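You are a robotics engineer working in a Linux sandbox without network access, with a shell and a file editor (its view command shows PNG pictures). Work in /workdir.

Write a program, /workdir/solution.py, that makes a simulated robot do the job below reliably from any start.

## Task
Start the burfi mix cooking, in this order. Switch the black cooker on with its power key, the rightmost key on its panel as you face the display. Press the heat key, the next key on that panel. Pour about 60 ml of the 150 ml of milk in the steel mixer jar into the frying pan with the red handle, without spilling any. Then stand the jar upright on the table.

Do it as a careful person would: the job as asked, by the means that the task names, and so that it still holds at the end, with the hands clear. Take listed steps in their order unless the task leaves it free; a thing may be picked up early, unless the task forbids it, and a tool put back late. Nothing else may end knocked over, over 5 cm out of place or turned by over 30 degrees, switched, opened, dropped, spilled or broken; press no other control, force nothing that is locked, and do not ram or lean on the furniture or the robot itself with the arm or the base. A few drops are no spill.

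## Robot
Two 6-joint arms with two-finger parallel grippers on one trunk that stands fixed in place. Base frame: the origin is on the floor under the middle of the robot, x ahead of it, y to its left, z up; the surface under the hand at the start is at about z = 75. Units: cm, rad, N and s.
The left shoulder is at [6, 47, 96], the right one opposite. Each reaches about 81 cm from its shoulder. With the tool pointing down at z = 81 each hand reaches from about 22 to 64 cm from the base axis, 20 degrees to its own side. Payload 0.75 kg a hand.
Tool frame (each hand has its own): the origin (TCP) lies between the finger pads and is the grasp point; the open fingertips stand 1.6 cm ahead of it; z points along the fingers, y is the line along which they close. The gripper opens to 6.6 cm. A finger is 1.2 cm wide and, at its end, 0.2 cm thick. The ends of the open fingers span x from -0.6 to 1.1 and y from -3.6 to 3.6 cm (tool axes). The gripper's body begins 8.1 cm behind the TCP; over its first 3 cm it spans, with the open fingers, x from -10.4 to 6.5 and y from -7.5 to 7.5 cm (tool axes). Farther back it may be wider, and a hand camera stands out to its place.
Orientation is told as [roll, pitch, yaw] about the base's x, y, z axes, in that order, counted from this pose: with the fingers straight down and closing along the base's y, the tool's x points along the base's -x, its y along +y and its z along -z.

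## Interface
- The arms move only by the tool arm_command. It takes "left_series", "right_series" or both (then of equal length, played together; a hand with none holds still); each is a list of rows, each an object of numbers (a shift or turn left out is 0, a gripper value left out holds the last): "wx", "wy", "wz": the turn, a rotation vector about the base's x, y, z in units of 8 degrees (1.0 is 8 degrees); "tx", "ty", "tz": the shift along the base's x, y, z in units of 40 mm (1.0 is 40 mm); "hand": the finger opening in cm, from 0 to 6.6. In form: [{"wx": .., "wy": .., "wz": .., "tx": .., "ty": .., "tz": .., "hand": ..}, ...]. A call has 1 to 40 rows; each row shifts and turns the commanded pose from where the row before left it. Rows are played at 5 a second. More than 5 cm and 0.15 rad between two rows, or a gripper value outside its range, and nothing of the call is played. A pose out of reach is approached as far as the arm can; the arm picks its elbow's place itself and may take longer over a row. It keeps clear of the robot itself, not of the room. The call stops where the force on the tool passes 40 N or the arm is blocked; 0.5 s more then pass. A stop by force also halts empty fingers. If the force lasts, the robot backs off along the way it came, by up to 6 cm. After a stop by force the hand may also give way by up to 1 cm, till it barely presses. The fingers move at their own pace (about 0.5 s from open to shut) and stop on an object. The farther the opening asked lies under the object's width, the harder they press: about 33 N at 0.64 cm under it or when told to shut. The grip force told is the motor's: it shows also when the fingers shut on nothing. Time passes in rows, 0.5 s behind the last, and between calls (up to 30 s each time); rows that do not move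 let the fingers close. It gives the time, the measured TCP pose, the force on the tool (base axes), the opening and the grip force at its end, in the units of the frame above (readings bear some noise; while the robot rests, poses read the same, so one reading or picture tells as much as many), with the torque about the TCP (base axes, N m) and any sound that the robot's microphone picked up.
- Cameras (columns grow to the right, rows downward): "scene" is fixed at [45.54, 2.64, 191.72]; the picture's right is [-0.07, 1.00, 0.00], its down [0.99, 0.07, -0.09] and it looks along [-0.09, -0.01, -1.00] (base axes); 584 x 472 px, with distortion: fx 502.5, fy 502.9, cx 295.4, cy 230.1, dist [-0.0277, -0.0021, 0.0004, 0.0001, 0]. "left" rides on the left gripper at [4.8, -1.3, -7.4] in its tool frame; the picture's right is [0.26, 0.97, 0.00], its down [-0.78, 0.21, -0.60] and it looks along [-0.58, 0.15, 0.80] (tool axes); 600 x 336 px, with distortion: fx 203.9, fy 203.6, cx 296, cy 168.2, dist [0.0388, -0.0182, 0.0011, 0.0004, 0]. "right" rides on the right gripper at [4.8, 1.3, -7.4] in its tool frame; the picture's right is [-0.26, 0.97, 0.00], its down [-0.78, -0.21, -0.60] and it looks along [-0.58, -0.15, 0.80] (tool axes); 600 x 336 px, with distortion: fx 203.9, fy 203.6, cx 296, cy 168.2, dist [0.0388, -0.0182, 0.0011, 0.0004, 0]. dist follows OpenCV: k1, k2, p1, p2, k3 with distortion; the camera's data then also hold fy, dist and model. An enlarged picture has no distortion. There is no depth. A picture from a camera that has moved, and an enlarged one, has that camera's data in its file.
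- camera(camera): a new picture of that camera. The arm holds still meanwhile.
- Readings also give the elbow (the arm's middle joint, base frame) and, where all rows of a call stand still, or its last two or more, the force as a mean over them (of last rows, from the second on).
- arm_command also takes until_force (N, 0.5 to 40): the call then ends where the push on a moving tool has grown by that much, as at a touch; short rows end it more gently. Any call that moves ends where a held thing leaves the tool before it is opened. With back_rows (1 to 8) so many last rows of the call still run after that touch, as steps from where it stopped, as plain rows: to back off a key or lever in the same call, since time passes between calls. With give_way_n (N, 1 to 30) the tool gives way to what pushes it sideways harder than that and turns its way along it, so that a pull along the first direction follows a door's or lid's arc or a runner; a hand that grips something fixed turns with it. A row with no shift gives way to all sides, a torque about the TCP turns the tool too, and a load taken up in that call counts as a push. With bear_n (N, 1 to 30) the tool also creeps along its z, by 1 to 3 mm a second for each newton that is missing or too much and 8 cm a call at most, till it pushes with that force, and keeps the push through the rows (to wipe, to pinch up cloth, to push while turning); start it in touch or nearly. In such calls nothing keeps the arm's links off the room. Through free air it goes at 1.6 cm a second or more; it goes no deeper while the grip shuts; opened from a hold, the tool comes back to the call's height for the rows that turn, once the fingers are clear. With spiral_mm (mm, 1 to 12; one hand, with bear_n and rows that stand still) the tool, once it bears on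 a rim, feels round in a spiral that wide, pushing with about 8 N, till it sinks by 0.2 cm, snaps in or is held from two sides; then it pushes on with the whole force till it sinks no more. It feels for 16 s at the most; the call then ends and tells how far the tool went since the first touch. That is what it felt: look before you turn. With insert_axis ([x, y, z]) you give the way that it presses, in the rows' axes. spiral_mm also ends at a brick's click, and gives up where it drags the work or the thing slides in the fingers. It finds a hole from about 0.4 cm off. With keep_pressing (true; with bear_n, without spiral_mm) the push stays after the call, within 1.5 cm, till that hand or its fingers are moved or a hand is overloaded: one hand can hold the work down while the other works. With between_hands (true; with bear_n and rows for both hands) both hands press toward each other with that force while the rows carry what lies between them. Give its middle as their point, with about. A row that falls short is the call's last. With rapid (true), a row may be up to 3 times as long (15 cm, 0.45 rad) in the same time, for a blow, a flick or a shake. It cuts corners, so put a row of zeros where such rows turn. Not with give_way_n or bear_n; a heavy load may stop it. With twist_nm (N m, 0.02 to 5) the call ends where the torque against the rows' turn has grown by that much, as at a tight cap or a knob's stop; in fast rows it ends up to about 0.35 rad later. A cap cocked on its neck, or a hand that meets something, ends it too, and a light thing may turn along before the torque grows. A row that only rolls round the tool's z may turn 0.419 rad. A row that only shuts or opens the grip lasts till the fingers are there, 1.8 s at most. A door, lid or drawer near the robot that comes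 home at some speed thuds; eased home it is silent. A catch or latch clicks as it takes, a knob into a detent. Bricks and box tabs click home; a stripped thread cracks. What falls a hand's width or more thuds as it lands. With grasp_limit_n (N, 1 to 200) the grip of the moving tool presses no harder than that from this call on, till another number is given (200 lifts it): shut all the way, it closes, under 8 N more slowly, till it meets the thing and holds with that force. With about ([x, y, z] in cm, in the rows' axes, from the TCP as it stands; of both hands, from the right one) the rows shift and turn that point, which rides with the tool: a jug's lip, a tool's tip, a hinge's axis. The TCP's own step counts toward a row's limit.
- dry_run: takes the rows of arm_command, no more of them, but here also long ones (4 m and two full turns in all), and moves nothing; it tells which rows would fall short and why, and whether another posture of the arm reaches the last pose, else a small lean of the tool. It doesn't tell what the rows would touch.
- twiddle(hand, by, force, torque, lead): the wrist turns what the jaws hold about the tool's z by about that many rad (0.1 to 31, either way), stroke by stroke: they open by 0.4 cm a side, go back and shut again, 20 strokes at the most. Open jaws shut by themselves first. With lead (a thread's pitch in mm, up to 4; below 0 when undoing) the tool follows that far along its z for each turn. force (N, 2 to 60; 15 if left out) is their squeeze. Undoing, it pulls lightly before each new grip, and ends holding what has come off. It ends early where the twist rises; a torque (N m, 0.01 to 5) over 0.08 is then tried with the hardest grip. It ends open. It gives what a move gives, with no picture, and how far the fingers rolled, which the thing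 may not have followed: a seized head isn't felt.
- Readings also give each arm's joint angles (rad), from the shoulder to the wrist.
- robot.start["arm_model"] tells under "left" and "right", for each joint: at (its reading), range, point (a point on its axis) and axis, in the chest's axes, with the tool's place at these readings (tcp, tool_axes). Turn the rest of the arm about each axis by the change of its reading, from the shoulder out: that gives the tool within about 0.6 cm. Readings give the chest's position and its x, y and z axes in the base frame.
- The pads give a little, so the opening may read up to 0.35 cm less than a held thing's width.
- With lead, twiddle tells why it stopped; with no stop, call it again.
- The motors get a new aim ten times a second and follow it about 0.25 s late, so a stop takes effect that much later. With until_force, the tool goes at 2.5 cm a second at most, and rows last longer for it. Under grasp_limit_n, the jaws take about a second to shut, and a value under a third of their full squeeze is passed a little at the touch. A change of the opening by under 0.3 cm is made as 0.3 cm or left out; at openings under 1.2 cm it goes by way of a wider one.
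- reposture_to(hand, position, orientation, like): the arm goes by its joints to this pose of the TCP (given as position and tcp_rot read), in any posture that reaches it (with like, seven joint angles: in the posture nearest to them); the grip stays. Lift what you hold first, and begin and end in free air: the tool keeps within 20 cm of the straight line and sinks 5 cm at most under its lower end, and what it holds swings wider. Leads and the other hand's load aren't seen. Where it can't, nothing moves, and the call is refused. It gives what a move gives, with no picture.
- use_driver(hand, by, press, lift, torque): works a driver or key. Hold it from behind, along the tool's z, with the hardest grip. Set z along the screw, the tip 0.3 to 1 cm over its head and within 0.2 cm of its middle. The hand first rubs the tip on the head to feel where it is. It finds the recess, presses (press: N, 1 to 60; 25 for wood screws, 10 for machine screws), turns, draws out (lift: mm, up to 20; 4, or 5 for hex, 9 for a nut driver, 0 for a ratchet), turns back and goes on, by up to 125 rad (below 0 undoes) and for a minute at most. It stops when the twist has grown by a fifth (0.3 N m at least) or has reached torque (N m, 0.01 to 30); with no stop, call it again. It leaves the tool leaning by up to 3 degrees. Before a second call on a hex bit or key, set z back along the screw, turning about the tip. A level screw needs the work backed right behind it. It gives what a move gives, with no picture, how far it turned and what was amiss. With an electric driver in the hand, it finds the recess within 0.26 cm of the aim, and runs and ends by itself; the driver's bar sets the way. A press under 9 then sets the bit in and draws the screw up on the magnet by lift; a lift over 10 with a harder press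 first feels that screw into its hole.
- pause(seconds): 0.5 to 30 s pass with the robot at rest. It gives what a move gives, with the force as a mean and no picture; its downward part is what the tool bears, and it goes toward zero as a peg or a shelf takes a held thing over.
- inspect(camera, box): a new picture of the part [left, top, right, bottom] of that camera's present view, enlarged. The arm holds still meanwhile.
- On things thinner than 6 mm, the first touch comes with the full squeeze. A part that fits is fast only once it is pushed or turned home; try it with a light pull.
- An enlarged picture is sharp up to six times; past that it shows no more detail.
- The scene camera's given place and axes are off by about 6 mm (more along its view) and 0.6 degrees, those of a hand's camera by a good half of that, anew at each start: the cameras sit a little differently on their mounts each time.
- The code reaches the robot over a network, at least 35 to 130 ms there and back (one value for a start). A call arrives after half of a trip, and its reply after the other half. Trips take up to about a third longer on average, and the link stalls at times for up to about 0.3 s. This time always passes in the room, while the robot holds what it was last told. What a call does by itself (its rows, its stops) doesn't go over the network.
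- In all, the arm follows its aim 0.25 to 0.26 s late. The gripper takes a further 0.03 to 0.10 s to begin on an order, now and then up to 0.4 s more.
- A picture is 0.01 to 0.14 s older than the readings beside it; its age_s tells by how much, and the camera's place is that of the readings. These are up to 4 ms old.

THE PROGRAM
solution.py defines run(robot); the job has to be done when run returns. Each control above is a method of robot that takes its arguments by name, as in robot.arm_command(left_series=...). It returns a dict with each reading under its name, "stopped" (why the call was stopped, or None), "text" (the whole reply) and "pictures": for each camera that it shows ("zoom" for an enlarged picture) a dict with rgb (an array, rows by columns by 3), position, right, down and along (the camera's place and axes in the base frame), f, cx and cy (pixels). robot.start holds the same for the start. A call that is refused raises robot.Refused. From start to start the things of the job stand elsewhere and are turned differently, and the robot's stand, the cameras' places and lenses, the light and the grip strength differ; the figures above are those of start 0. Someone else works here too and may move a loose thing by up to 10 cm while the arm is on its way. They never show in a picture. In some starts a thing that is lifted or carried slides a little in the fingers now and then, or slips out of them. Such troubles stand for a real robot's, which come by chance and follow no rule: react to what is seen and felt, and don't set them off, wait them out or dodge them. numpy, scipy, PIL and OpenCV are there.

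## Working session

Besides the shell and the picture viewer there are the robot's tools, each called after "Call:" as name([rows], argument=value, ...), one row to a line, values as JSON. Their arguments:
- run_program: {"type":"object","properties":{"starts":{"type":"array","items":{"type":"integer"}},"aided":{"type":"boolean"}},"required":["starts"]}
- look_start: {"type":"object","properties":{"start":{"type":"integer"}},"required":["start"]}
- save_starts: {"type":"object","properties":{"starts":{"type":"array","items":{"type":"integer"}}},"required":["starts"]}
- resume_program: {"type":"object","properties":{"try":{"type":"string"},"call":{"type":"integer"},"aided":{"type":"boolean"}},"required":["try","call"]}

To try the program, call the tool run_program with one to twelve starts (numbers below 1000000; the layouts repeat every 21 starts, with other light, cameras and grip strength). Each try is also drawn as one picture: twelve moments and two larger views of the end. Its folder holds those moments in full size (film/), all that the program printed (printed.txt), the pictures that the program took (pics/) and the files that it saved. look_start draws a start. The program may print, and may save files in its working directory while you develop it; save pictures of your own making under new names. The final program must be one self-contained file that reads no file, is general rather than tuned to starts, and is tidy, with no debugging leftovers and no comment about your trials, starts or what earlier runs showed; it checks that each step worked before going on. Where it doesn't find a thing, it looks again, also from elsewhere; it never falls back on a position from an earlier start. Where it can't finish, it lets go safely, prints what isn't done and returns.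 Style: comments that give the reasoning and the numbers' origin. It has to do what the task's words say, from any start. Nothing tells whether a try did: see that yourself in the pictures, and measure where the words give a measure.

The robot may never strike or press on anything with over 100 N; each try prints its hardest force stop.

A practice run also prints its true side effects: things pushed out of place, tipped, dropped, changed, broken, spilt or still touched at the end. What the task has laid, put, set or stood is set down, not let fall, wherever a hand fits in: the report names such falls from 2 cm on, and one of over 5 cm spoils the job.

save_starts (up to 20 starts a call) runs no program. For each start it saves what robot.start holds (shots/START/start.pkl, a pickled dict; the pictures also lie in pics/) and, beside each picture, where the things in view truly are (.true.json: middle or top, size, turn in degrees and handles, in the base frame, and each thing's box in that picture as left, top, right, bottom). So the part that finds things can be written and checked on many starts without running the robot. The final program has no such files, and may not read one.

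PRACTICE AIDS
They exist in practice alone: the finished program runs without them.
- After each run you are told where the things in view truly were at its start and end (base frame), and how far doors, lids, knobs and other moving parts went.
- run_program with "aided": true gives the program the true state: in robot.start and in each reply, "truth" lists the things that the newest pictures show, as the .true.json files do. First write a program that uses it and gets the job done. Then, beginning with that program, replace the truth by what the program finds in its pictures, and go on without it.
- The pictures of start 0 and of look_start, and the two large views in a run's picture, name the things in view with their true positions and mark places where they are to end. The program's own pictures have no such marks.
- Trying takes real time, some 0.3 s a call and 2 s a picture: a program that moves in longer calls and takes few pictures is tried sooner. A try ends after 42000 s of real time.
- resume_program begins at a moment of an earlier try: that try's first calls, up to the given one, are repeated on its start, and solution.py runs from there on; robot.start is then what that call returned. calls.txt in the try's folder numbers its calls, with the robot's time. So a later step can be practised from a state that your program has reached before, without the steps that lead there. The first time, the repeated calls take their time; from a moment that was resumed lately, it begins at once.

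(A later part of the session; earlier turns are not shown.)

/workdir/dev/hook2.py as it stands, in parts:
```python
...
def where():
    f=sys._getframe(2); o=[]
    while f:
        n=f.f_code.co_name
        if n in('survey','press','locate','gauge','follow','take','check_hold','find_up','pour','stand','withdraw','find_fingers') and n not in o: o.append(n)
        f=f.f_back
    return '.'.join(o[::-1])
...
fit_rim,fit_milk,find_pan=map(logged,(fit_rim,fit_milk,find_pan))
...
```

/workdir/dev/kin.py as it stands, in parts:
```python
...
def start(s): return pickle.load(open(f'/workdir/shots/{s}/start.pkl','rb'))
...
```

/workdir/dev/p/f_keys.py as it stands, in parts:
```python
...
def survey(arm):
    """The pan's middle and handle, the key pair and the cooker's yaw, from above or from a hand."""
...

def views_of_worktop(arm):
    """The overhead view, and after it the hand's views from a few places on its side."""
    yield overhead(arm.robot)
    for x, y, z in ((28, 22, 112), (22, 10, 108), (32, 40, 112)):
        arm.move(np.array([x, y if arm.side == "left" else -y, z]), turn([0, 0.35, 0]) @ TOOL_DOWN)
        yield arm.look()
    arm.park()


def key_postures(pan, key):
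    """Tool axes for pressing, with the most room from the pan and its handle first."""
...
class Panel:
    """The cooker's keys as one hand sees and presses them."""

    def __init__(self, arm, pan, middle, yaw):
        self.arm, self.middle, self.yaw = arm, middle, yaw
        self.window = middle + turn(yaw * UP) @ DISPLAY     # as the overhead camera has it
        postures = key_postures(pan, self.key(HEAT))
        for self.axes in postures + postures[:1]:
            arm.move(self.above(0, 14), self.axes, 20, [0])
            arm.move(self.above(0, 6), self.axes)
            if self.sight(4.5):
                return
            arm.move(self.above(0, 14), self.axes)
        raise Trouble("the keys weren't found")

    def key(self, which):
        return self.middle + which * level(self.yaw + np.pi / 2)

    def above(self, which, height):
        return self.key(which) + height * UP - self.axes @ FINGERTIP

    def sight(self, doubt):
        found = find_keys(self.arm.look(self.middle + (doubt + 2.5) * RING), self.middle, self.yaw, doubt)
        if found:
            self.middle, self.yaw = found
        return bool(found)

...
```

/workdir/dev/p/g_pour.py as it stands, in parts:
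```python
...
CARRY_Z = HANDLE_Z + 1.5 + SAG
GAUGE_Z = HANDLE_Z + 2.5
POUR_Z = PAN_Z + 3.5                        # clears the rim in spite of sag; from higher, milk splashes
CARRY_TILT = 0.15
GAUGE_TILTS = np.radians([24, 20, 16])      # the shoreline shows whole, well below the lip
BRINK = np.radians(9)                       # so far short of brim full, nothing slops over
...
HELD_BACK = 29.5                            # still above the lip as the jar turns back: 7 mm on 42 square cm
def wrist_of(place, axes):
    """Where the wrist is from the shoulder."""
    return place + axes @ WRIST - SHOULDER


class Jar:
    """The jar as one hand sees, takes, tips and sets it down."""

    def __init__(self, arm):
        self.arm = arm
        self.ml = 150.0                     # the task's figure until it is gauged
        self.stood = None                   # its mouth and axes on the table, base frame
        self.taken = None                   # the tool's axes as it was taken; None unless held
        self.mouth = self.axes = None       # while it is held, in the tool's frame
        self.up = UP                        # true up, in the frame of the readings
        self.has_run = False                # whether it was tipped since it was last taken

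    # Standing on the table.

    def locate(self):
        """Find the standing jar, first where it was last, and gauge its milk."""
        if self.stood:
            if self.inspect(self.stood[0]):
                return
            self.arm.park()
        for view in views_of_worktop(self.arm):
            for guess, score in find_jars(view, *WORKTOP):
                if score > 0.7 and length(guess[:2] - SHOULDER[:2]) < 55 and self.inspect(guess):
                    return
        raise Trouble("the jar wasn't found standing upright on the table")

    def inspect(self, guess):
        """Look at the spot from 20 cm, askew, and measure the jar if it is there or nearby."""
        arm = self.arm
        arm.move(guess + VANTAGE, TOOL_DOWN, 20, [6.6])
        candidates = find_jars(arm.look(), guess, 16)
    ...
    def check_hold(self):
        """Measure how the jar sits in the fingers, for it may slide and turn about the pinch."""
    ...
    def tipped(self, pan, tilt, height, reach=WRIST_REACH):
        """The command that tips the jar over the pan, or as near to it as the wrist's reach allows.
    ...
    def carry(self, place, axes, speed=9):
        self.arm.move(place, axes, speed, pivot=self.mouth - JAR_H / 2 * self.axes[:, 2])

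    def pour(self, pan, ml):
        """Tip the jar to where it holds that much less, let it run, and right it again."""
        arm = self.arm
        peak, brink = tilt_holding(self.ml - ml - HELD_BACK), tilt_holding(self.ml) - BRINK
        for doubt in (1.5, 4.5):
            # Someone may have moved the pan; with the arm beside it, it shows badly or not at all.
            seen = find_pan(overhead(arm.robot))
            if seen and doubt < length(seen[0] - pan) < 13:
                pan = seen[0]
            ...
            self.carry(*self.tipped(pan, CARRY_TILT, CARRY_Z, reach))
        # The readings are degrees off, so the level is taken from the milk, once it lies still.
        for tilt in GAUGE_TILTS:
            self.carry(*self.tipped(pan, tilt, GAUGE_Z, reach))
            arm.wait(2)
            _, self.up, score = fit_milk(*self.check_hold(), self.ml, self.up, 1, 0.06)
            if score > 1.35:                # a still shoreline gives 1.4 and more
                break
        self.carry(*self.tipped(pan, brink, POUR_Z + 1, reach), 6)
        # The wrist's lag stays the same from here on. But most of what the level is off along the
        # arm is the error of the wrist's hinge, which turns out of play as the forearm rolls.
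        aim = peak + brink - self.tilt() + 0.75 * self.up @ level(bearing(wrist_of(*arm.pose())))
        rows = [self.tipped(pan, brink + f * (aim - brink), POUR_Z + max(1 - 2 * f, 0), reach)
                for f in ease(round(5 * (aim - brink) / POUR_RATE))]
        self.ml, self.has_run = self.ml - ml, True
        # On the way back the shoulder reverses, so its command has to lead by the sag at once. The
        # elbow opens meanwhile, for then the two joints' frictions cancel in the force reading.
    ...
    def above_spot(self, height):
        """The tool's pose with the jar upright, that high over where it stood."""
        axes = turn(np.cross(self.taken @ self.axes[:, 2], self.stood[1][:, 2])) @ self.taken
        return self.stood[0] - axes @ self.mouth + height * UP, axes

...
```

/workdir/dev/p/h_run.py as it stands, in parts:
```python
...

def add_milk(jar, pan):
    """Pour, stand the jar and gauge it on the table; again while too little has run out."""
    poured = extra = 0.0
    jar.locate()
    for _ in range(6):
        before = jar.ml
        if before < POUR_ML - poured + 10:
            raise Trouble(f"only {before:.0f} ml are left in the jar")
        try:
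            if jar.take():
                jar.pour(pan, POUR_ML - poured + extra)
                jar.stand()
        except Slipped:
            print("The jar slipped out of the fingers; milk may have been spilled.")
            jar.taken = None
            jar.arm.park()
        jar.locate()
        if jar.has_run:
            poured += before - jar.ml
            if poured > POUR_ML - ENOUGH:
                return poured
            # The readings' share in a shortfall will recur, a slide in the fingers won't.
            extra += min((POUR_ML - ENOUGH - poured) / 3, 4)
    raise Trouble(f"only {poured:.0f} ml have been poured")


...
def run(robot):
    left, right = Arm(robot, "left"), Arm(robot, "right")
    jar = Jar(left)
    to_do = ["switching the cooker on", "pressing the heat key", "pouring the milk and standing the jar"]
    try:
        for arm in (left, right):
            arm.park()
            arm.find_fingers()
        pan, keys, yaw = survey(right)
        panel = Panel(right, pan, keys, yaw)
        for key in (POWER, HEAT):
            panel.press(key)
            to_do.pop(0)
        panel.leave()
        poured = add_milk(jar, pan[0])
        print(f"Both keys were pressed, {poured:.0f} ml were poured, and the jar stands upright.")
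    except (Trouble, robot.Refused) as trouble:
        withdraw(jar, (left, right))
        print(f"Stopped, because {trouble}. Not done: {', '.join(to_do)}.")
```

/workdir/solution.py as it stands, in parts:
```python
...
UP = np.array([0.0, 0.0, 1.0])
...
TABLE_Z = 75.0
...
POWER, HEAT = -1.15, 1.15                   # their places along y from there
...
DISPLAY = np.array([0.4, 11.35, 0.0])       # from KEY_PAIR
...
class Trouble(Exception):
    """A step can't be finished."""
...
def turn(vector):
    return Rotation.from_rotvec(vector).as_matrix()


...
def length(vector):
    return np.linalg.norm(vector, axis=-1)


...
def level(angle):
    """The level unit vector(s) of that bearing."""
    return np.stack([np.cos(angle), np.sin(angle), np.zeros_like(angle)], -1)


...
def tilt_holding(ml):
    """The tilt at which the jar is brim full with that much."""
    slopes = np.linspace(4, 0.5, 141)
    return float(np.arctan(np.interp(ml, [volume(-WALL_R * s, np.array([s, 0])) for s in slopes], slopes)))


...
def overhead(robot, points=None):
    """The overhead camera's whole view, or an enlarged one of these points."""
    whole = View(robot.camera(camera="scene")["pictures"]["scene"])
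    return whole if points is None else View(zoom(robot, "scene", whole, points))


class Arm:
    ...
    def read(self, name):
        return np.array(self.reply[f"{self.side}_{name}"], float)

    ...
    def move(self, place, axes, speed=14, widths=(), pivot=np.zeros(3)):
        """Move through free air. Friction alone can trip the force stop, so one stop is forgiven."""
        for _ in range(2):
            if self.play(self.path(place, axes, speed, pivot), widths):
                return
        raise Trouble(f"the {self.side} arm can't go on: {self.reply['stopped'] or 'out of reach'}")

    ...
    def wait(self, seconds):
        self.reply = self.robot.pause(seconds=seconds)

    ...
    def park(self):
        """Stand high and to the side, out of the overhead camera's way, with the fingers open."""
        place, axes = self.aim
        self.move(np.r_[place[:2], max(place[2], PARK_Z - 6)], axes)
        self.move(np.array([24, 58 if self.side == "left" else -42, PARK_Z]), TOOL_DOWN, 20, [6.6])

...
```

```bash
cd /workdir/dev && cp -r p p_024 && python - <<'E'
s=open('p/f_keys.py').read()
a=s.index("    def __init__(self, arm, pan, middle, yaw):"); b=s.index("    def key(self, which):")
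s=s[:a]+'''    def __init__(self, arm):
        self.arm = arm
        self.middle = self.yaw = None       # the key pair, and the way that the cooker faces
        self.window = None                  # the display, as the overhead camera has it
        self.axes = None                    # the tool's, for pressing

    def locate(self):
        """Bring the hand over the keys and find them in its camera. Gives the pan's middle.

        If the keys aren't there, or someone has moved the pan, the worktop is surveyed anew.
        """
        arm = self.arm
        for again in (False, True):
            pan, self.middle, self.yaw = survey(arm)
            self.window = self.middle + turn(self.yaw * UP) @ DISPLAY
            for self.axes in key_postures(pan, self.key(HEAT)):
                arm.move(self.above(0, 14), self.axes, 20, [0])
                if not (again or pan_is_at(arm.robot, pan[0])):
                    break
                arm.move(self.above(0, 6), self.axes)
                if self.sight(4.5):
                    return pan[0]
                arm.move(self.above(0, 14), self.axes)
            arm.park()
        raise Trouble("the keys weren't found")

'''+s[b:]
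s=s.replace('''def views_of_worktop(arm):''','''def pan_is_at(robot, middle):
    seen = find_pan(overhead(robot))
    return bool(seen) and length(seen[0] - middle) < 2


def views_of_worktop(arm):''')
open('p/f_keys.py','w').write(s)

s=open('p/h_run.py').read()
s=s.replace("""    jar = Jar(left)
""","""    panel, jar = Panel(right), Jar(left)
""")
s=s.replace("""        pan, keys, yaw = survey(right)
        panel = Panel(right, pan, keys, yaw)
""","""        pan = panel.locate()
""").replace("add_milk(jar, pan[0])","add_milk(jar, pan)")
open('p/h_run.py','w').write(s)

s=open('p/g_pour.py').read()
a=s.index("    def pour(self, pan, ml):"); b=s.index("        self.carry(*self.tipped(pan, brink, POUR_Z + 1, reach), 6)")
s=s[:a]+'''    def find_level(self, pan, reach):
        """The readings are degrees off, so take the level from the milk, once it lies still."""
        for tilt in GAUGE_TILTS:
            self.carry(*self.tipped(pan, tilt, GAUGE_Z, reach))
            self.arm.wait(2)
            _, self.up, score = fit_milk(*self.check_hold(), self.ml, self.up, 1, 0.06)
            if score > 1.35:                # a still shoreline gives 1.4 and more
                return

    def pour(self, pan, ml):
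        """Tip the jar to where it holds that much less, let it run, and right it again."""
        arm = self.arm
        peak, brink = tilt_holding(self.ml - ml - HELD_BACK), tilt_holding(self.ml) - BRINK
        for again in (False, True):
            seen = find_pan(overhead(arm.robot))
            pan = seen[0] if seen else pan
            # With the elbow still, the shoulder only sinks as the jar tips, and so hardly lags.
            reach = length(wrist_of(*self.tipped(pan, peak, POUR_Z)))
            self.carry(*self.tipped(pan, CARRY_TILT, CARRY_Z, reach))
            self.find_level(pan, reach)
            if again or pan_is_at(arm.robot, pan):
                break
            self.carry(*self.above_spot(CARRY_Z - TABLE_Z))     # it was moved: back, for a clear view
'''+s[b:]
open('p/g_pour.py','w').write(s)

s=open('hook2.py').read()
s=s.replace("'withdraw','find_fingers')","'withdraw','find_fingers') and not (n=='locate' and 'again' in f.f_locals)")
open('hook2.py','w').write(s)
E
cat > x7.py <<'E'

# ---- wrong beliefs, as if things had been moved
_run7=run
def run(robot):
    g=globals(); rng=np.random.default_rng(int(abs(robot.start['pictures']['scene']['position'][0])*1000))
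    once=set()
    def first(n):
        r=n not in once; once.add(n); return r
    def shift(d): return d*level(rng.uniform(0,6.28))
    sv=survey
    def survey7(arm):
        pan,m,y=sv(arm)
        if first('s'):
            if rng.random()<.5: d=shift(9); print('pan off',d); return (pan[0]+d,pan[1]),m,y
            print('keys off'); return pan,m+[-3,-8,0],y
        return pan,m,y
    g['survey']=survey7
    ins=Jar.inspect
    def inspect(s,guess):
        if first('i'): d=shift(10); print('guess off',d); guess=guess+d
        r=ins(s,guess); print('inspect',r); return r
    Jar.inspect=inspect
    tk=Jar.take
    def take7(s):
        if first('t'): d=shift(rng.choice([2,4,10])); print('stood off',d); s.stood=(s.stood[0]+d,s.stood[1])
        r=tk(s); print('take',r); return r
    Jar.take=take7
    fp=find_pan
    def find_pan7(v):
        o=fp(v); n=sys._getframe(1).f_code.co_name
        if n=='pour' and first('p'): d=shift(8); print('pour pan off',d); return o[0]+d,o[1]
        if n!='survey': print(n,o and o[0])
        return o
    g['find_pan']=find_pan7
    _run7(robot)
E
./mk.sh hook2.py x7.py; python -m pyflakes ../solution.py 2>&1 | head
```

```text
built
python3.13: No module named pyflakes
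```

Call:
run_program(starts=[312,313,314,315,316,317,318,319,320])

```text
start 312: the program ran to its end; ended at 66 s after 61 calls; force stops 0; side effects: none; picture: runs/025_start312/film.png
truly, at the start (base frame, cm): power key middle [31.5, -12.5, 81.1], slid to -0.0 (shut 0.0, open 0.0); heat key middle [31.5, -10.2, 81.1], slid to -0.0 (shut 0.0, open 0.0); mixer jar middle [26.1, 22.9, 80.1], turned -107.0 degrees; frying pan middle [54.6, 2.3, 85.4], turned -11.0 degrees; minus key middle [31.5, 12.5, 81.1], slid to -0.0 (shut 0.0, open 0.0); plus key middle [31.5, 10.2, 81.1], slid to -0.0 (shut 0.0, open 0.0); induction cooker middle [48.2, 0.0, 78.1], turned 90.0 degrees; checked towel middle [30.5, -29.2, 75.4], its own corners [[36.2, -39.8, 75.1], [35.9, -17.4, 75.1], [24.0, -19.0, 76.3], [24.4, -40.9, 75.7]], 34% lying open; ghee lump middle [46.2, -22.2, 76.3]; white plate middle [54.9, 30.5, 76.0], turned 90.0 degrees; flowered plate middle [48.7, -24.1, 76.0], turned 90.0 degrees; wooden paddle middle [38.2, 46.2, 75.5], turned 90.0 degrees; polythene sheet middle [52.3, -21.7, 76.4], its own corners [[58.5, -25.9, 77.1], [51.3, -14.4, 77.6], [51.4, -15.7, 77.7], [56.8, -25.8, 79.7]], 44% lying open; mixer jar lid middle [27.8, 47.5, 76.9], turned 90.0 degrees
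truly, at the end (base frame, cm): power key middle [31.5, -12.5, 81.1], slid to -0.0 (shut 0.0, open 0.0); heat key middle [31.5, -10.2, 81.1], slid to -0.0 (shut 0.0, open 0.0); mixer jar middle [26.1, 22.9, 80.1], turned -107.0 degrees; frying pan middle [54.6, 2.3, 85.4], turned -11.0 degrees; speed knob middle [28.4, 57.7, 80.0], turned to 0.0 degrees (shut 0.0, open 120.0); mixer grinder middle [33.4, 66.3, 81.6], turned -30.0 degrees; steel tumbler middle [30.5, -51.0, 80.0], turned 90.0 degrees; ghee jar lid middle [29.5, -61.5, 84.4], turned -110.0 degrees; mixer jar lid middle [27.8, 47.5, 76.9], turned 90.0 degrees; checked towel middle [30.5, -29.2, 75.4], its own corners [[36.2, -39.8, 75.1], [35.9, -17.4, 75.1], [24.0, -19.0, 76.3], [24.4, -40.9, 75.7]], 34% lying open; ghee jar middle [29.5, -61.5, 79.9], turned -110.0 degrees; wooden paddle middle [38.2, 46.2, 75.5], turned 90.0 degrees; cardamom jar lid middle [31.0, -71.5, 83.2], turned -120.0 degrees; peanut bowl middle [49.0, -45.5, 77.1], turned 90.0 degrees; wooden board middle [52.5, 52.5, 75.6], turned 93.0 degrees; cardamom jar middle [31.0, -71.5, 79.3], turned -120.0 degrees
truly, parts that move: power key slides from 0 (shut) to 0 (open) mm: -0 at the start, -0 to -0 on the way, -0 at the end; heat key slides from 0 (shut) to 0 (open) mm: -0 at the start, -0 to -0 on the way, -0 at the end; minus key slides from 0 (shut) to 0 (open) mm: -0 at the start, -0 to -0 on the way, -0 at the end; plus key slides from 0 (shut) to 0 (open) mm: -0 at the start, -0 to -0 on the way, -0 at the end; speed knob turns from 0 (shut) to 120 (open) degrees: 0 at the start, 0 to 0 on the way, 0 at the end
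pan off [-9.   0.2  0. ]
pan_is_at [48.   3.  86.7]
guess off [-4.86 -8.74  0.  ]
inspect True
stood off [ 9.47 -3.21  0.  ]
Stopped, because 6.61 is not a number from 0 to 6.6. Not done: pouring the milk and standing the jar.

start 313: the program ran to its end; ended at 144 s after 102 calls; force stops 0; side effects: none; picture: runs/025_start313/film.png
truly, at the start (base frame, cm): power key middle [31.5, -12.5, 81.1], slid to -0.0 (shut 0.0, open 0.0); heat key middle [31.5, -10.2, 81.1], slid to -0.0 (shut 0.0, open 0.0); mixer jar middle [24.4, 34.9, 80.1], turned -95.0 degrees; frying pan middle [45.9, -2.5, 85.4], turned -152.0 degrees; minus key middle [31.5, 12.5, 81.1], slid to -0.0 (shut 0.0, open 0.0); plus key middle [31.5, 10.2, 81.1], slid to -0.0 (shut 0.0, open 0.0); induction cooker middle [48.2, 0.0, 78.1], turned 90.0 degrees; checked towel middle [30.5, -29.2, 75.4], its own corners [[36.2, -39.8, 75.1], [35.9, -17.4, 75.1], [24.0, -19.0, 76.3], [24.4, -40.9, 75.7]], 34% lying open; ghee lump middle [46.2, -22.2, 76.3]; flowered plate middle [48.7, -24.1, 76.0], turned 90.0 degrees; white plate middle [54.9, 30.5, 76.0], turned 90.0 degrees; polythene sheet middle [52.3, -21.7, 76.4], its own corners [[58.5, -25.9, 77.1], [51.3, -14.4, 77.6], [51.4, -15.7, 77.7], [56.8, -25.8, 79.7]], 44% lying open; wooden paddle middle [38.2, 46.2, 75.5], turned 90.0 degrees; mixer jar lid middle [27.8, 47.5, 76.9], turned 90.0 degrees
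truly, at the end (base frame, cm): power key middle [31.5, -12.5, 81.1], slid to -0.0 (shut 0.0, open 0.0); heat key middle [31.5, -10.2, 81.1], slid to -0.0 (shut 0.0, open 0.0); mixer jar middle [24.7, 34.9, 80.1], turned -99.0 degrees; frying pan middle [45.9, -2.5, 85.4], turned -152.0 degrees; grinding rotor middle [24.7, 34.9, 79.0], turned to -0.0 degrees (shut 0.0, open 360.0); mixer jar lid middle [27.8, 47.5, 76.9], turned 90.0 degrees; steel tumbler middle [30.5, -51.0, 80.0], turned 90.0 degrees; ghee jar lid middle [29.5, -61.5, 84.4], turned -110.0 degrees; wooden paddle middle [38.2, 46.2, 75.5], turned 90.0 degrees; minus key middle [31.5, 12.5, 81.1], slid to -0.0 (shut 0.0, open 0.0); checked towel middle [30.5, -29.2, 75.4], its own corners [[36.2, -39.8, 75.1], [35.9, -17.4, 75.1], [24.0, -19.0, 76.3], [24.4, -40.9, 75.7]], 34% lying open; ghee jar middle [29.5, -61.5, 79.9], turned -110.0 degrees; plus key middle [31.5, 10.2, 81.1], slid to -0.0 (shut 0.0, open 0.0); cardamom jar lid middle [31.0, -71.5, 83.2], turned -120.0 degrees; peanut bowl middle [49.0, -45.5, 77.1], turned 90.0 degrees; mixer grinder middle [33.4, 66.3, 81.6], turned -30.0 degrees
truly, parts that move: power key slides from 0 (shut) to 0 (open) mm: -0 at the start, -0 to -0 on the way, -0 at the end; heat key slides from 0 (shut) to 0 (open) mm: -0 at the start, -0 to -0 on the way, -0 at the end; minus key slides from 0 (shut) to 0 (open) mm: -0 at the start, -0 to -0 on the way, -0 at the end; plus key slides from 0 (shut) to 0 (open) mm: -0 at the start, -0 to -0 on the way, -0 at the end; speed knob turns from 0 (shut) to 120 (open) degrees: 0 at the start, 0 to 0 on the way, 0 at the end; grinding rotor turns from 0 (shut) to 360 (open) degrees: -0 at the start, -0.1 to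 -0 on the way, -0 at the end
pan off [4.14 7.99 0.  ]
pan_is_at [51.67  0.67 86.7 ]
guess off [ 1.06 -9.94  0.  ]
inspect True
stood off [ 2.24 -3.32  0.  ]
take False
inspect True
take True
pour pan off [ 6.48 -4.69  0.  ]
pan_is_at [51.67  0.67 86.7 ]
pour [51.67  0.67 86.7 ]
inspect True
Both keys were pressed, 68 ml were poured, and the jar stands upright.

start 314: the program ran to its end; ended at 198 s after 137 calls; force stops 0; side effects: none; picture: runs/025_start314/film.png
truly, at the start (base frame, cm): power key middle [36.5, -12.5, 81.1], slid to -0.0 (shut 0.0, open 0.0); heat key middle [36.5, -10.2, 81.1], slid to -0.0 (shut 0.0, open 0.0); mixer jar middle [32.2, 24.6, 80.1], turned 150.0 degrees; frying pan middle [59.6, 6.1, 85.4], turned -4.0 degrees; minus key middle [36.5, 12.5, 81.1], slid to -0.0 (shut 0.0, open 0.0); plus key middle [36.5, 10.2, 81.1], slid to -0.0 (shut 0.0, open 0.0); checked towel middle [35.5, -29.2, 75.4], its own corners [[41.2, -39.8, 75.1], [40.9, -17.4, 75.1], [29.0, -19.0, 76.3], [29.4, -40.9, 75.7]], 34% lying open; induction cooker middle [53.2, 0.0, 78.1], turned 90.0 degrees; ghee lump middle [51.2, -22.2, 76.3]
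truly, at the end (base frame, cm): power key middle [36.5, -12.5, 81.1], slid to -0.0 (shut 0.0, open 0.0); heat key middle [36.5, -10.2, 81.1], slid to -0.0 (shut 0.0, open 0.0); mixer jar middle [32.5, 24.5, 80.1], turned 142.0 degrees; frying pan middle [59.6, 6.1, 85.4], turned -4.0 degrees; minus key middle [36.5, 12.5, 81.1], slid to -0.0 (shut 0.0, open 0.0); plus key middle [36.5, 10.2, 81.1], slid to -0.0 (shut 0.0, open 0.0); steel tumbler middle [35.5, -51.0, 80.0], turned 90.0 degrees; ghee jar lid middle [34.5, -61.5, 84.4], turned -110.0 degrees; mixer jar lid middle [32.8, 47.5, 76.9], turned 90.0 degrees; wooden paddle middle [43.2, 46.2, 75.5], turned 90.0 degrees; ghee jar middle [34.5, -61.5, 79.9], turned -110.0 degrees; checked towel middle [35.5, -29.2, 75.4], its own corners [[41.2, -39.8, 75.1], [40.9, -17.4, 75.1], [29.0, -19.0, 76.3], [29.4, -40.9, 75.7]], 34% lying open; speed knob middle [33.4, 57.7, 80.0], turned to 0.0 degrees (shut 0.0, open 120.0); cardamom jar lid middle [36.0, -71.5, 83.2], turned -120.0 degrees; white plate middle [59.9, 30.5, 76.0], turned 90.0 degrees; induction cooker middle [53.2, 0.0, 78.1], turned 90.0 degrees
truly, parts that move: power key slides from 0 (shut) to 0 (open) mm: -0 at the start, -0 to -0 on the way, -0 at the end; heat key slides from 0 (shut) to 0 (open) mm: -0 at the start, -0 to -0 on the way, -0 at the end; minus key slides from 0 (shut) to 0 (open) mm: -0 at the start, -0 to -0 on the way, -0 at the end; plus key slides from 0 (shut) to 0 (open) mm: -0 at the start, -0 to -0 on the way, -0 at the end; speed knob turns from 0 (shut) to 120 (open) degrees: 0 at the start, 0 to 0 on the way, 0 at the end; grinding rotor turns from 0 (shut) to 360 (open) degrees: -0.7 at the start, -0.7 to -0.6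 on the way, -0.7 at the end
keys off
pan_is_at [54.    5.67 86.7 ]
pan_is_at [54.33  5.67 86.7 ]
pan_is_at [54.    5.67 86.7 ]
pan_is_at [54.    5.67 86.7 ]
pan_is_at [54.    5.67 86.7 ]
pan_is_at [54.33  5.67 86.7 ]
pan_is_at [54.33  5.67 86.7 ]
guess off [-4.73 -8.81  0.  ]
inspect True
stood off [1.71 9.85 0.  ]
take False
inspect True
take True
pour pan off [-2.89  7.46  0.  ]
pan_is_at [54.33  5.67 86.7 ]
pour [54.    5.67 86.7 ]
inspect True
Both keys were pressed, 62 ml were poured, and the jar stands upright.

start 315: the program ran to its end; ended at 197 s after 142 calls; force stops 1, the hardest at 40 N; side effects: none; picture: runs/025_start315/film.png
truly, at the start (base frame, cm): power key middle [31.5, -17.5, 81.1], slid to -0.0 (shut 0.0, open 0.0); heat key middle [31.5, -15.2, 81.1], slid to -0.0 (shut 0.0, open 0.0); mixer jar middle [27.9, 24.8, 80.1], turned 78.0 degrees; frying pan middle [52.8, -3.2, 85.4], turned 41.0 degrees; minus key middle [31.5, 7.5, 81.1], slid to -0.0 (shut 0.0, open 0.0); plus key middle [31.5, 5.2, 81.1], slid to -0.0 (shut 0.0, open 0.0); induction cooker middle [48.2, -5.0, 78.1], turned 90.0 degrees; checked towel middle [30.5, -34.2, 75.4], its own corners [[36.2, -44.8, 75.1], [35.9, -22.4, 75.1], [24.0, -24.0, 76.3], [24.4, -45.9, 75.7]], 34% lying open; ghee lump middle [46.2, -27.2, 76.3]; flowered plate middle [48.7, -29.1, 76.0], turned 90.0 degrees; polythene sheet middle [52.3, -26.7, 76.4], its own corners [[58.5, -30.9, 77.1], [51.3, -19.4, 77.6], [51.4, -20.7, 77.7], [56.8, -30.8, 79.7]], 44% lying open; white plate middle [54.9, 25.5, 76.0], turned 90.0 degrees; wooden paddle middle [38.2, 41.2, 75.5], turned 90.0 degrees
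truly, at the end (base frame, cm): power key middle [31.5, -17.5, 81.1], slid to -0.0 (shut 0.0, open 0.0); heat key middle [31.5, -15.2, 81.1], slid to -0.0 (shut 0.0, open 0.0); mixer jar middle [27.7, 24.8, 80.1], turned 76.0 degrees; frying pan middle [52.8, -3.2, 85.4], turned 41.0 degrees; grinding rotor middle [27.7, 24.8, 79.0], turned to 0.0 degrees (shut 0.0, open 360.0); minus key middle [31.5, 7.5, 81.1], slid to -0.0 (shut 0.0, open 0.0); plus key middle [31.5, 5.2, 81.1], slid to -0.0 (shut 0.0, open 0.0); mixer jar lid middle [27.8, 42.5, 76.9], turned 90.0 degrees; steel tumbler middle [30.5, -56.0, 80.0], turned 90.0 degrees; checked towel middle [30.5, -34.2, 75.4], its own corners [[36.2, -44.8, 75.1], [35.9, -22.4, 75.1], [24.0, -24.0, 76.3], [24.4, -45.9, 75.7]], 34% lying open; wooden paddle middle [38.2, 41.2, 75.5], turned 90.0 degrees; ghee jar lid middle [29.5, -66.5, 84.4], turned -110.0 degrees; speed knob middle [28.4, 52.7, 80.0], turned to 0.0 degrees (shut 0.0, open 120.0); ghee jar middle [29.5, -66.5, 79.9], turned -110.0 degrees; burfi portion middle [46.8, 44.9, 77.1]; ghee lump middle [46.2, -27.2, 76.3]
truly, parts that move: power key slides from 0 (shut) to 0 (open) mm: -0 at the start, -0 to -0 on the way, -0 at the end; heat key slides from 0 (shut) to 0 (open) mm: -0 at the start, -0 to -0 on the way, -0 at the end; minus key slides from 0 (shut) to 0 (open) mm: -0 at the start, -0 to -0 on the way, -0 at the end; plus key slides from 0 (shut) to 0 (open) mm: -0 at the start, -0 to -0 on the way, -0 at the end; speed knob turns from 0 (shut) to 120 (open) degrees: 0 at the start, 0 to 0 on the way, 0 at the end; grinding rotor turns from 0 (shut) to 360 (open) degrees: 0 at the start, 0 to 0 on the way, 0 at the end
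keys off
pan_is_at [49.33 -5.67 86.7 ]
pan_is_at [49.33 -5.67 86.7 ]
pan_is_at [49.33 -5.67 86.7 ]
pan_is_at [49.33 -5.67 86.7 ]
pan_is_at [49.33 -5.67 86.7 ]
pan_is_at [49.33 -5.67 86.7 ]
pan_is_at [49.33 -5.67 86.7 ]
guess off [-8.45 -5.35  0.  ]
inspect True
stood off [8.77 4.81 0.  ]
take False
inspect True
take True
pour pan off [ 7.87 -1.41  0.  ]
pan_is_at [49.33 -5.67 86.7 ]
pour [49.33 -5.67 86.7 ]
!! 120 pour stopped in row 19 (left hand): the force on the tool passed its limit at 40 N (the readings are from after the stop); the commanded pose is now the measured one
inspect True
Both keys were pressed, 60 ml were poured, and the jar stands upright.

start 316: the program ran to its end; ended at 146 s after 104 calls; force stops 0; side effects: none; picture: runs/025_start316/film.png
truly, at the start (base frame, cm): power key middle [31.4, -12.5, 81.1], slid to -0.0 (shut 0.0, open 0.0); heat key middle [31.4, -10.2, 81.1], slid to -0.0 (shut 0.0, open 0.0); mixer jar middle [24.8, 26.7, 80.1], turned 72.0 degrees; frying pan middle [44.5, -1.3, 85.4], turned -72.0 degrees; minus key middle [31.4, 12.5, 81.1], slid to -0.0 (shut 0.0, open 0.0); plus key middle [31.4, 10.2, 81.1], slid to -0.0 (shut 0.0, open 0.0); ghee lump middle [46.2, -22.2, 76.3]; checked towel middle [30.5, -29.2, 75.4], its own corners [[36.2, -39.8, 75.1], [35.9, -17.4, 75.1], [24.0, -19.0, 76.3], [24.4, -40.9, 75.7]], 34% lying open; induction cooker middle [48.2, 0.0, 78.1], turned 90.0 degrees; flowered plate middle [48.7, -24.1, 76.0], turned 90.0 degrees; polythene sheet middle [52.3, -21.7, 76.4], its own corners [[58.5, -25.9, 77.1], [51.3, -14.4, 77.6], [51.4, -15.7, 77.7], [56.8, -25.8, 79.7]], 44% lying open; white plate middle [54.9, 30.5, 76.0], turned 90.0 degrees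; wooden paddle middle [38.2, 46.2, 75.5], turned 90.0 degrees; mixer jar lid middle [27.8, 47.5, 76.9], turned 90.0 degrees; burfi portion middle [46.8, 49.9, 77.1]; steel tumbler middle [30.5, -51.0, 80.0], turned 90.0 degrees
truly, at the end (base frame, cm): power key middle [31.5, -12.5, 81.1], slid to -0.0 (shut 0.0, open 0.0); heat key middle [31.5, -10.2, 81.1], slid to -0.0 (shut 0.0, open 0.0); mixer jar middle [24.9, 26.7, 80.1], turned 61.0 degrees; frying pan middle [44.5, -1.3, 85.4], turned -72.0 degrees; minus key middle [31.5, 12.5, 81.1], slid to -0.0 (shut 0.0, open 0.0); plus key middle [31.5, 10.2, 81.1], slid to -0.0 (shut 0.0, open 0.0); steel tumbler middle [30.5, -51.0, 80.0], turned 90.0 degrees; ghee jar lid middle [29.5, -61.5, 84.4], turned -110.0 degrees; mixer jar lid middle [27.8, 47.5, 76.9], turned 90.0 degrees; checked towel middle [30.5, -29.2, 75.4], its own corners [[36.2, -39.8, 75.1], [35.9, -17.4, 75.1], [24.0, -19.0, 76.3], [24.4, -40.9, 75.7]], 34% lying open; ghee jar middle [29.5, -61.5, 79.9], turned -110.0 degrees; wooden paddle middle [38.2, 46.2, 75.5], turned 90.0 degrees; speed knob middle [28.4, 57.7, 80.0], turned to 0.0 degrees (shut 0.0, open 120.0); cardamom jar lid middle [31.0, -71.5, 83.2], turned -120.0 degrees; peanut bowl middle [49.0, -45.5, 77.1], turned 90.0 degrees; cardamom jar middle [31.0, -71.5, 79.3], turned -120.0 degrees
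truly, parts that move: power key slides from 0 (shut) to 0 (open) mm: -0 at the start, -0 to -0 on the way, -0 at the end; heat key slides from 0 (shut) to 0 (open) mm: -0 at the start, -0 to -0 on the way, -0 at the end; minus key slides from 0 (shut) to 0 (open) mm: -0 at the start, -0 to -0 on the way, -0 at the end; plus key slides from 0 (shut) to 0 (open) mm: -0 at the start, -0 to -0 on the way, -0 at the end; speed knob turns from 0 (shut) to 120 (open) degrees: 0 at the start, 0 to 0 on the way, 0 at the end; grinding rotor turns from 0 (shut) to 360 (open) degrees: -1.3 at the start, -1.3 to -1.2 on the way, -1.2 at the end
pan off [ 2.27 -8.71  0.  ]
pan_is_at [42.33  4.   86.7 ]
guess off [-8.48 -5.3   0.  ]
inspect True
stood off [7.53 6.58 0.  ]
take False
inspect True
take True
pour pan off [2.62 7.56 0.  ]
pan_is_at [42.33  4.   86.7 ]
pour [42.33  4.   86.7 ]
inspect True
Both keys were pressed, 66 ml were poured, and the jar stands upright.

start 317: the program ran to its end; ended at 108 s after 94 calls; force stops 0; side effects: none; picture: runs/025_start317/film.png
truly, at the start (base frame, cm): power key middle [36.4, -7.5, 81.1], slid to -0.0 (shut 0.0, open 0.0); heat key middle [36.4, -5.2, 81.1], slid to -0.0 (shut 0.0, open 0.0); mixer jar middle [30.9, 37.8, 80.1], turned 114.0 degrees; frying pan middle [52.0, 5.1, 85.4], turned -63.0 degrees; minus key middle [36.4, 17.5, 81.1], slid to -0.0 (shut 0.0, open 0.0); plus key middle [36.4, 15.2, 81.1], slid to -0.0 (shut 0.0, open 0.0); checked towel middle [35.5, -24.2, 75.4], its own corners [[41.2, -34.8, 75.1], [40.9, -12.4, 75.1], [29.0, -14.0, 76.3], [29.4, -35.9, 75.7]], 34% lying open; induction cooker middle [53.2, 5.0, 78.1], turned 90.0 degrees; ghee lump middle [51.2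, -17.2, 76.3]; flowered plate middle [53.7, -19.1, 76.0], turned 90.0 degrees
truly, at the end (base frame, cm): power key middle [36.5, -7.5, 81.1], slid to -0.0 (shut 0.0, open 0.0); heat key middle [36.5, -5.2, 81.1], slid to -0.0 (shut 0.0, open 0.0); mixer jar middle [30.9, 37.8, 80.1], turned 114.0 degrees; frying pan middle [52.0, 5.1, 85.4], turned -63.0 degrees; speed knob middle [33.4, 62.7, 80.0], turned to 0.0 degrees (shut 0.0, open 120.0); ghee jar lid middle [34.5, -56.5, 84.4], turned -110.0 degrees; steel tumbler middle [35.5, -46.0, 80.0], turned 90.0 degrees; mixer jar lid middle [32.8, 52.5, 76.9], turned 90.0 degrees; mixer grinder middle [38.4, 71.3, 81.6], turned -30.0 degrees; ghee jar middle [34.5, -56.5, 79.9], turned -110.0 degrees; wooden paddle middle [43.2, 51.2, 75.5], turned 90.0 degrees; cardamom jar lid middle [36.0, -66.5, 83.2], turned -120.0 degrees; checked towel middle [35.5, -24.2, 75.4], its own corners [[41.2, -34.8, 75.1], [40.9, -12.4, 75.1], [29.0, -14.0, 76.3], [29.4, -35.9, 75.7]], 34% lying open; burfi portion middle [51.8, 54.9, 77.1]; cardamom jar middle [36.0, -66.5, 79.3], turned -120.0 degrees; peanut bowl middle [54.0, -40.5, 77.1], turned 90.0 degrees
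truly, parts that move: power key slides from 0 (shut) to 0 (open) mm: -0 at the start, -0 to -0 on the way, -0 at the end; heat key slides from 0 (shut) to 0 (open) mm: -0 at the start, -0 to -0 on the way, -0 at the end; minus key slides from 0 (shut) to 0 (open) mm: -0 at the start, -0 to -0 on the way, -0 at the end; plus key slides from 0 (shut) to 0 (open) mm: -0 at the start, -0 to -0 on the way, -0 at the end; speed knob turns from 0 (shut) to 120 (open) degrees: 0 at the start, 0 to 0 on the way, 0 at the end
keys off
pan_is_at [50.33  9.   86.7 ]
pan_is_at [50.33  9.   86.7 ]
pan_is_at [50.33  9.   86.7 ]
pan_is_at [50.33  9.   86.7 ]
pan_is_at [50.33  9.   86.7 ]
pan_is_at [50.33  9.   86.7 ]
pan_is_at [50.33  9.   86.7 ]
guess off [-0.18 10.    0.  ]
inspect True
stood off [4.46 8.95 0.  ]
Stopped, because 6.61 is not a number from 0 to 6.6. Not done: pouring the milk and standing the jar.

start 318: the program ran to its end; ended at 141 s after 102 calls; force stops 0; side effects: none; picture: runs/025_start318/film.png
truly, at the start (base frame, cm): power key middle [31.5, -12.5, 81.1], slid to -0.0 (shut 0.0, open 0.0); heat key middle [31.5, -10.2, 81.1], slid to -0.0 (shut 0.0, open 0.0); mixer jar middle [33.3, 27.3, 80.1], turned 105.0 degrees; frying pan middle [52.8, 0.5, 85.4], turned 26.0 degrees; minus key middle [31.5, 12.5, 81.1], slid to -0.0 (shut 0.0, open 0.0); plus key middle [31.5, 10.2, 81.1], slid to -0.0 (shut 0.0, open 0.0); checked towel middle [30.5, -29.2, 75.4], its own corners [[36.2, -39.8, 75.1], [35.9, -17.4, 75.1], [24.0, -19.0, 76.3], [24.4, -40.9, 75.7]], 34% lying open; ghee lump middle [46.2, -22.2, 76.3]; induction cooker middle [48.2, 0.0, 78.1], turned 90.0 degrees; flowered plate middle [48.7, -24.1, 76.0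], turned 90.0 degrees; polythene sheet middle [52.3, -21.7, 76.4], its own corners [[58.5, -25.9, 77.1], [51.3, -14.4, 77.6], [51.4, -15.7, 77.7], [56.8, -25.8, 79.7]], 44% lying open; white plate middle [54.9, 30.5, 76.0], turned 90.0 degrees; wooden paddle middle [38.2, 46.2, 75.5], turned 90.0 degrees; mixer jar lid middle [27.8, 47.5, 76.9], turned 90.0 degrees; steel tumbler middle [30.5, -51.0, 80.0], turned 90.0 degrees
truly, at the end (base frame, cm): power key middle [31.5, -12.5, 81.1], slid to -0.0 (shut 0.0, open 0.0); heat key middle [31.5, -10.2, 81.1], slid to -0.0 (shut 0.0, open 0.0); mixer jar middle [33.4, 26.9, 80.1], turned 99.0 degrees; frying pan middle [52.8, 0.5, 85.4], turned 26.0 degrees; minus key middle [31.5, 12.5, 81.1], slid to -0.0 (shut 0.0, open 0.0); plus key middle [31.5, 10.2, 81.1], slid to -0.0 (shut 0.0, open 0.0); steel tumbler middle [30.5, -51.0, 80.0], turned 90.0 degrees; ghee jar lid middle [29.5, -61.5, 84.4], turned -110.0 degrees; mixer jar lid middle [27.8, 47.5, 76.9], turned 90.0 degrees; wooden paddle middle [38.2, 46.2, 75.5], turned 90.0 degrees; checked towel middle [30.5, -29.2, 75.4], its own corners [[36.2, -39.8, 75.1], [35.9, -17.4, 75.1], [24.0, -19.0, 76.3], [24.4, -40.9, 75.7]], 34% lying open; ghee jar middle [29.5, -61.5, 79.9], turned -110.0 degrees; white plate middle [54.9, 30.5, 76.0], turned 90.0 degrees; speed knob middle [28.4, 57.7, 80.0], turned to 0.0 degrees (shut 0.0, open 120.0); cardamom jar lid middle [31.0, -71.5, 83.2], turned -120.0 degrees; peanut bowl middle [49.0, -45.5, 77.1], turned 90.0 degrees
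truly, parts that move: power key slides from 0 (shut) to 0 (open) mm: -0 at the start, -0 to -0 on the way, -0 at the end; heat key slides from 0 (shut) to 0 (open) mm: -0 at the start, -0 to -0 on the way, -0 at the end; minus key slides from 0 (shut) to 0 (open) mm: -0 at the start, -0 to -0 on the way, -0 at the end; plus key slides from 0 (shut) to 0 (open) mm: -0 at the start, -0 to -0 on the way, -0 at the end; speed knob turns from 0 (shut) to 120 (open) degrees: 0 at the start, 0 to 0 on the way, 0 at the end; grinding rotor turns from 0 (shut) to 360 (open) degrees: -0 at the start, -0 to -0 on the way, -0 at the end
pan off [ 2.4  -8.67  0.  ]
pan_is_at [49.   -2.33 86.7 ]
guess off [-4.34  9.01  0.  ]
inspect False
inspect True
stood off [0.8  1.83 0.  ]
take True
pour pan off [-7.82 -1.7   0.  ]
pan_is_at [49.   -2.33 86.7 ]
pour [49.   -2.33 86.7 ]
inspect True
Both keys were pressed, 62 ml were poured, and the jar stands upright.

start 319: the program ran to its end; ended at 120 s after 100 calls; force stops 0; side effects: none; picture: runs/025_start319/film.png
truly, at the start (base frame, cm): power key middle [31.5, -12.5, 81.1], slid to -0.0 (shut 0.0, open 0.0); heat key middle [31.5, -10.2, 81.1], slid to -0.0 (shut 0.0, open 0.0); mixer jar middle [29.4, 26.2, 80.1], turned -26.0 degrees; frying pan middle [46.5, -0.7, 85.4], turned -64.0 degrees; minus key middle [31.4, 12.5, 81.1], slid to -0.0 (shut 0.0, open 0.0); plus key middle [31.4, 10.2, 81.1], slid to -0.0 (shut 0.0, open 0.0); induction cooker middle [48.2, 0.0, 78.1], turned 90.0 degrees; checked towel middle [30.5, -29.2, 75.4], its own corners [[36.2, -39.8, 75.1], [36.0, -17.4, 75.1], [24.1, -19.0, 76.3], [24.4, -40.9, 75.7]], 34% lying open; ghee lump middle [46.2, -22.2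, 76.3]; flowered plate middle [48.7, -24.1, 76.0], turned 90.0 degrees; polythene sheet middle [52.3, -21.7, 76.4], its own corners [[58.5, -25.9, 77.1], [51.3, -14.4, 77.6], [51.4, -15.7, 77.7], [56.8, -25.8, 79.7]], 44% lying open; white plate middle [54.9, 30.5, 76.0], turned 90.0 degrees; wooden paddle middle [38.2, 46.3, 75.5], turned 90.0 degrees; mixer jar lid middle [27.8, 47.5, 76.9], turned 90.0 degrees
truly, at the end (base frame, cm): power key middle [31.5, -12.5, 81.1], slid to -0.0 (shut 0.0, open 0.0); heat key middle [31.5, -10.2, 81.1], slid to -0.0 (shut 0.0, open 0.0); mixer jar middle [29.4, 26.2, 80.1], turned -26.0 degrees; frying pan middle [46.5, -0.7, 85.4], turned -64.0 degrees; speed knob middle [28.4, 57.7, 80.0], turned to 0.0 degrees (shut 0.0, open 120.0); mixer grinder middle [33.3, 66.3, 81.6], turned -30.0 degrees; steel tumbler middle [30.5, -51.0, 80.0], turned 90.0 degrees; mixer jar lid middle [27.8, 47.5, 76.9], turned 90.0 degrees; ghee jar lid middle [29.5, -61.5, 84.4], turned -110.0 degrees; checked towel middle [30.5, -29.2, 75.4], its own corners [[36.2, -39.8, 75.1], [36.0, -17.4, 75.1], [24.1, -19.0, 76.3], [24.4, -40.9, 75.7]], 34% lying open; ghee jar middle [29.5, -61.5, 79.9], turned -110.0 degrees; wooden paddle middle [38.2, 46.3, 75.5], turned 90.0 degrees; burfi portion middle [46.7, 49.9, 77.1]; peanut bowl middle [49.0, -45.5, 77.1], turned 90.0 degrees; cardamom jar lid middle [31.0, -71.5, 83.2], turned -120.0 degrees; wooden board middle [52.5, 52.5, 75.6], turned 93.0 degrees
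truly, parts that move: power key slides from 0 (shut) to 0 (open) mm: -0 at the start, -0 to -0 on the way, -0 at the end; heat key slides from 0 (shut) to 0 (open) mm: -0 at the start, -0 to -0 on the way, -0 at the end; minus key slides from 0 (shut) to 0 (open) mm: -0 at the start, -0 to -0 on the way, -0 at the end; plus key slides from 0 (shut) to 0 (open) mm: -0 at the start, -0 to -0 on the way, -0 at the end; speed knob turns from 0 (shut) to 120 (open) degrees: 0 at the start, 0 to 0 on the way, 0 at the end
keys off
pan_is_at [44.33  4.   86.7 ]
pan_is_at [44.33  4.   86.7 ]
pan_is_at [44.33  4.   86.7 ]
pan_is_at [44.33  4.   86.7 ]
pan_is_at [44.33  4.   86.7 ]
pan_is_at [44.33  4.   86.7 ]
pan_is_at [44.33  4.   86.7 ]
guess off [9.98 0.64 0.  ]
inspect True
stood off [ 3.6  -1.74  0.  ]
Stopped, because 6.61 is not a number from 0 to 6.6. Not done: pouring the milk and standing the jar.

start 320: the program ran to its end; ended at 175 s after 128 calls; force stops 0; side effects: none; picture: runs/025_start320/film.png
truly, at the start (base frame, cm): power key middle [31.5, -12.5, 81.1], slid to -0.0 (shut 0.0, open 0.0); heat key middle [31.5, -10.2, 81.1], slid to -0.0 (shut 0.0, open 0.0); mixer jar middle [24.9, 26.8, 80.1], turned 10.0 degrees; frying pan middle [51.5, 1.5, 85.4], turned -48.0 degrees; minus key middle [31.5, 12.5, 81.1], slid to -0.0 (shut 0.0, open 0.0); plus key middle [31.5, 10.2, 81.1], slid to -0.0 (shut 0.0, open 0.0); checked towel middle [30.5, -29.2, 75.4], its own corners [[36.2, -39.8, 75.1], [35.9, -17.4, 75.1], [24.0, -19.0, 76.3], [24.4, -40.9, 75.7]], 34% lying open; induction cooker middle [48.2, 0.0, 78.1], turned 90.0 degrees; ghee lump middle [46.2, -22.2, 76.3]; flowered plate middle [48.7, -24.1, 76.0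], turned 90.0 degrees; polythene sheet middle [52.3, -21.7, 76.4], its own corners [[58.5, -25.9, 77.1], [51.3, -14.4, 77.6], [51.4, -15.7, 77.7], [56.8, -25.8, 79.7]], 44% lying open
truly, at the end (base frame, cm): power key middle [31.5, -12.5, 81.1], slid to -0.0 (shut 0.0, open 0.0); heat key middle [31.5, -10.2, 81.1], slid to -0.0 (shut 0.0, open 0.0); mixer jar middle [24.9, 26.5, 80.1], turned 7.0 degrees; frying pan middle [51.5, 1.5, 85.4], turned -48.0 degrees; minus key middle [31.5, 12.5, 81.1], slid to -0.0 (shut 0.0, open 0.0); plus key middle [31.5, 10.2, 81.1], slid to -0.0 (shut 0.0, open 0.0); steel tumbler middle [30.5, -51.0, 80.0], turned 90.0 degrees; ghee jar lid middle [29.5, -61.5, 84.4], turned -110.0 degrees; mixer jar lid middle [27.8, 47.5, 76.9], turned 90.0 degrees; checked towel middle [30.5, -29.2, 75.4], its own corners [[36.2, -39.8, 75.1], [35.9, -17.4, 75.1], [24.0, -19.0, 76.3], [24.4, -40.9, 75.7]], 34% lying open; ghee jar middle [29.5, -61.5, 79.9], turned -110.0 degrees; wooden paddle middle [38.2, 46.2, 75.5], turned 90.0 degrees; speed knob middle [28.4, 57.7, 80.0], turned to 0.0 degrees (shut 0.0, open 120.0); cardamom jar lid middle [31.0, -71.5, 83.2], turned -120.0 degrees; peanut bowl middle [49.0, -45.5, 77.1], turned 90.0 degrees; cardamom jar middle [31.0, -71.5, 79.3], turned -120.0 degrees
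truly, parts that move: power key slides from 0 (shut) to 0 (open) mm: -0 at the start, -0 to -0 on the way, -0 at the end; heat key slides from 0 (shut) to 0 (open) mm: -0 at the start, -0 to -0 on the way, -0 at the end; minus key slides from 0 (shut) to 0 (open) mm: -0 at the start, -0 to -0 on the way, -0 at the end; plus key slides from 0 (shut) to 0 (open) mm: -0 at the start, -0 to -0 on the way, -0 at the end; speed knob turns from 0 (shut) to 120 (open) degrees: 0 at the start, 0 to 0 on the way, 0 at the end; grinding rotor turns from 0 (shut) to 360 (open) degrees: -0 at the start, -0 to -0 on the way, 0 at the end
keys off
pan_is_at [49.67  4.67 86.7 ]
pan_is_at [49.67  4.67 86.7 ]
pan_is_at [49.67  4.67 86.7 ]
pan_is_at [49.67  4.67 86.7 ]
pan_is_at [49.67  4.67 86.7 ]
pan_is_at [49.67  4.67 86.7 ]
pan_is_at [49.67  4.67 86.7 ]
guess off [-9.02  4.33  0.  ]
inspect True
stood off [ 1.45 -1.38  0.  ]
take True
pour pan off [7.73 2.05 0.  ]
pan_is_at [49.67  4.67 86.7 ]
pour [49.67  4.67 86.7 ]
inspect True
Both keys were pressed, 61 ml were poured, and the jar stands upright.
```

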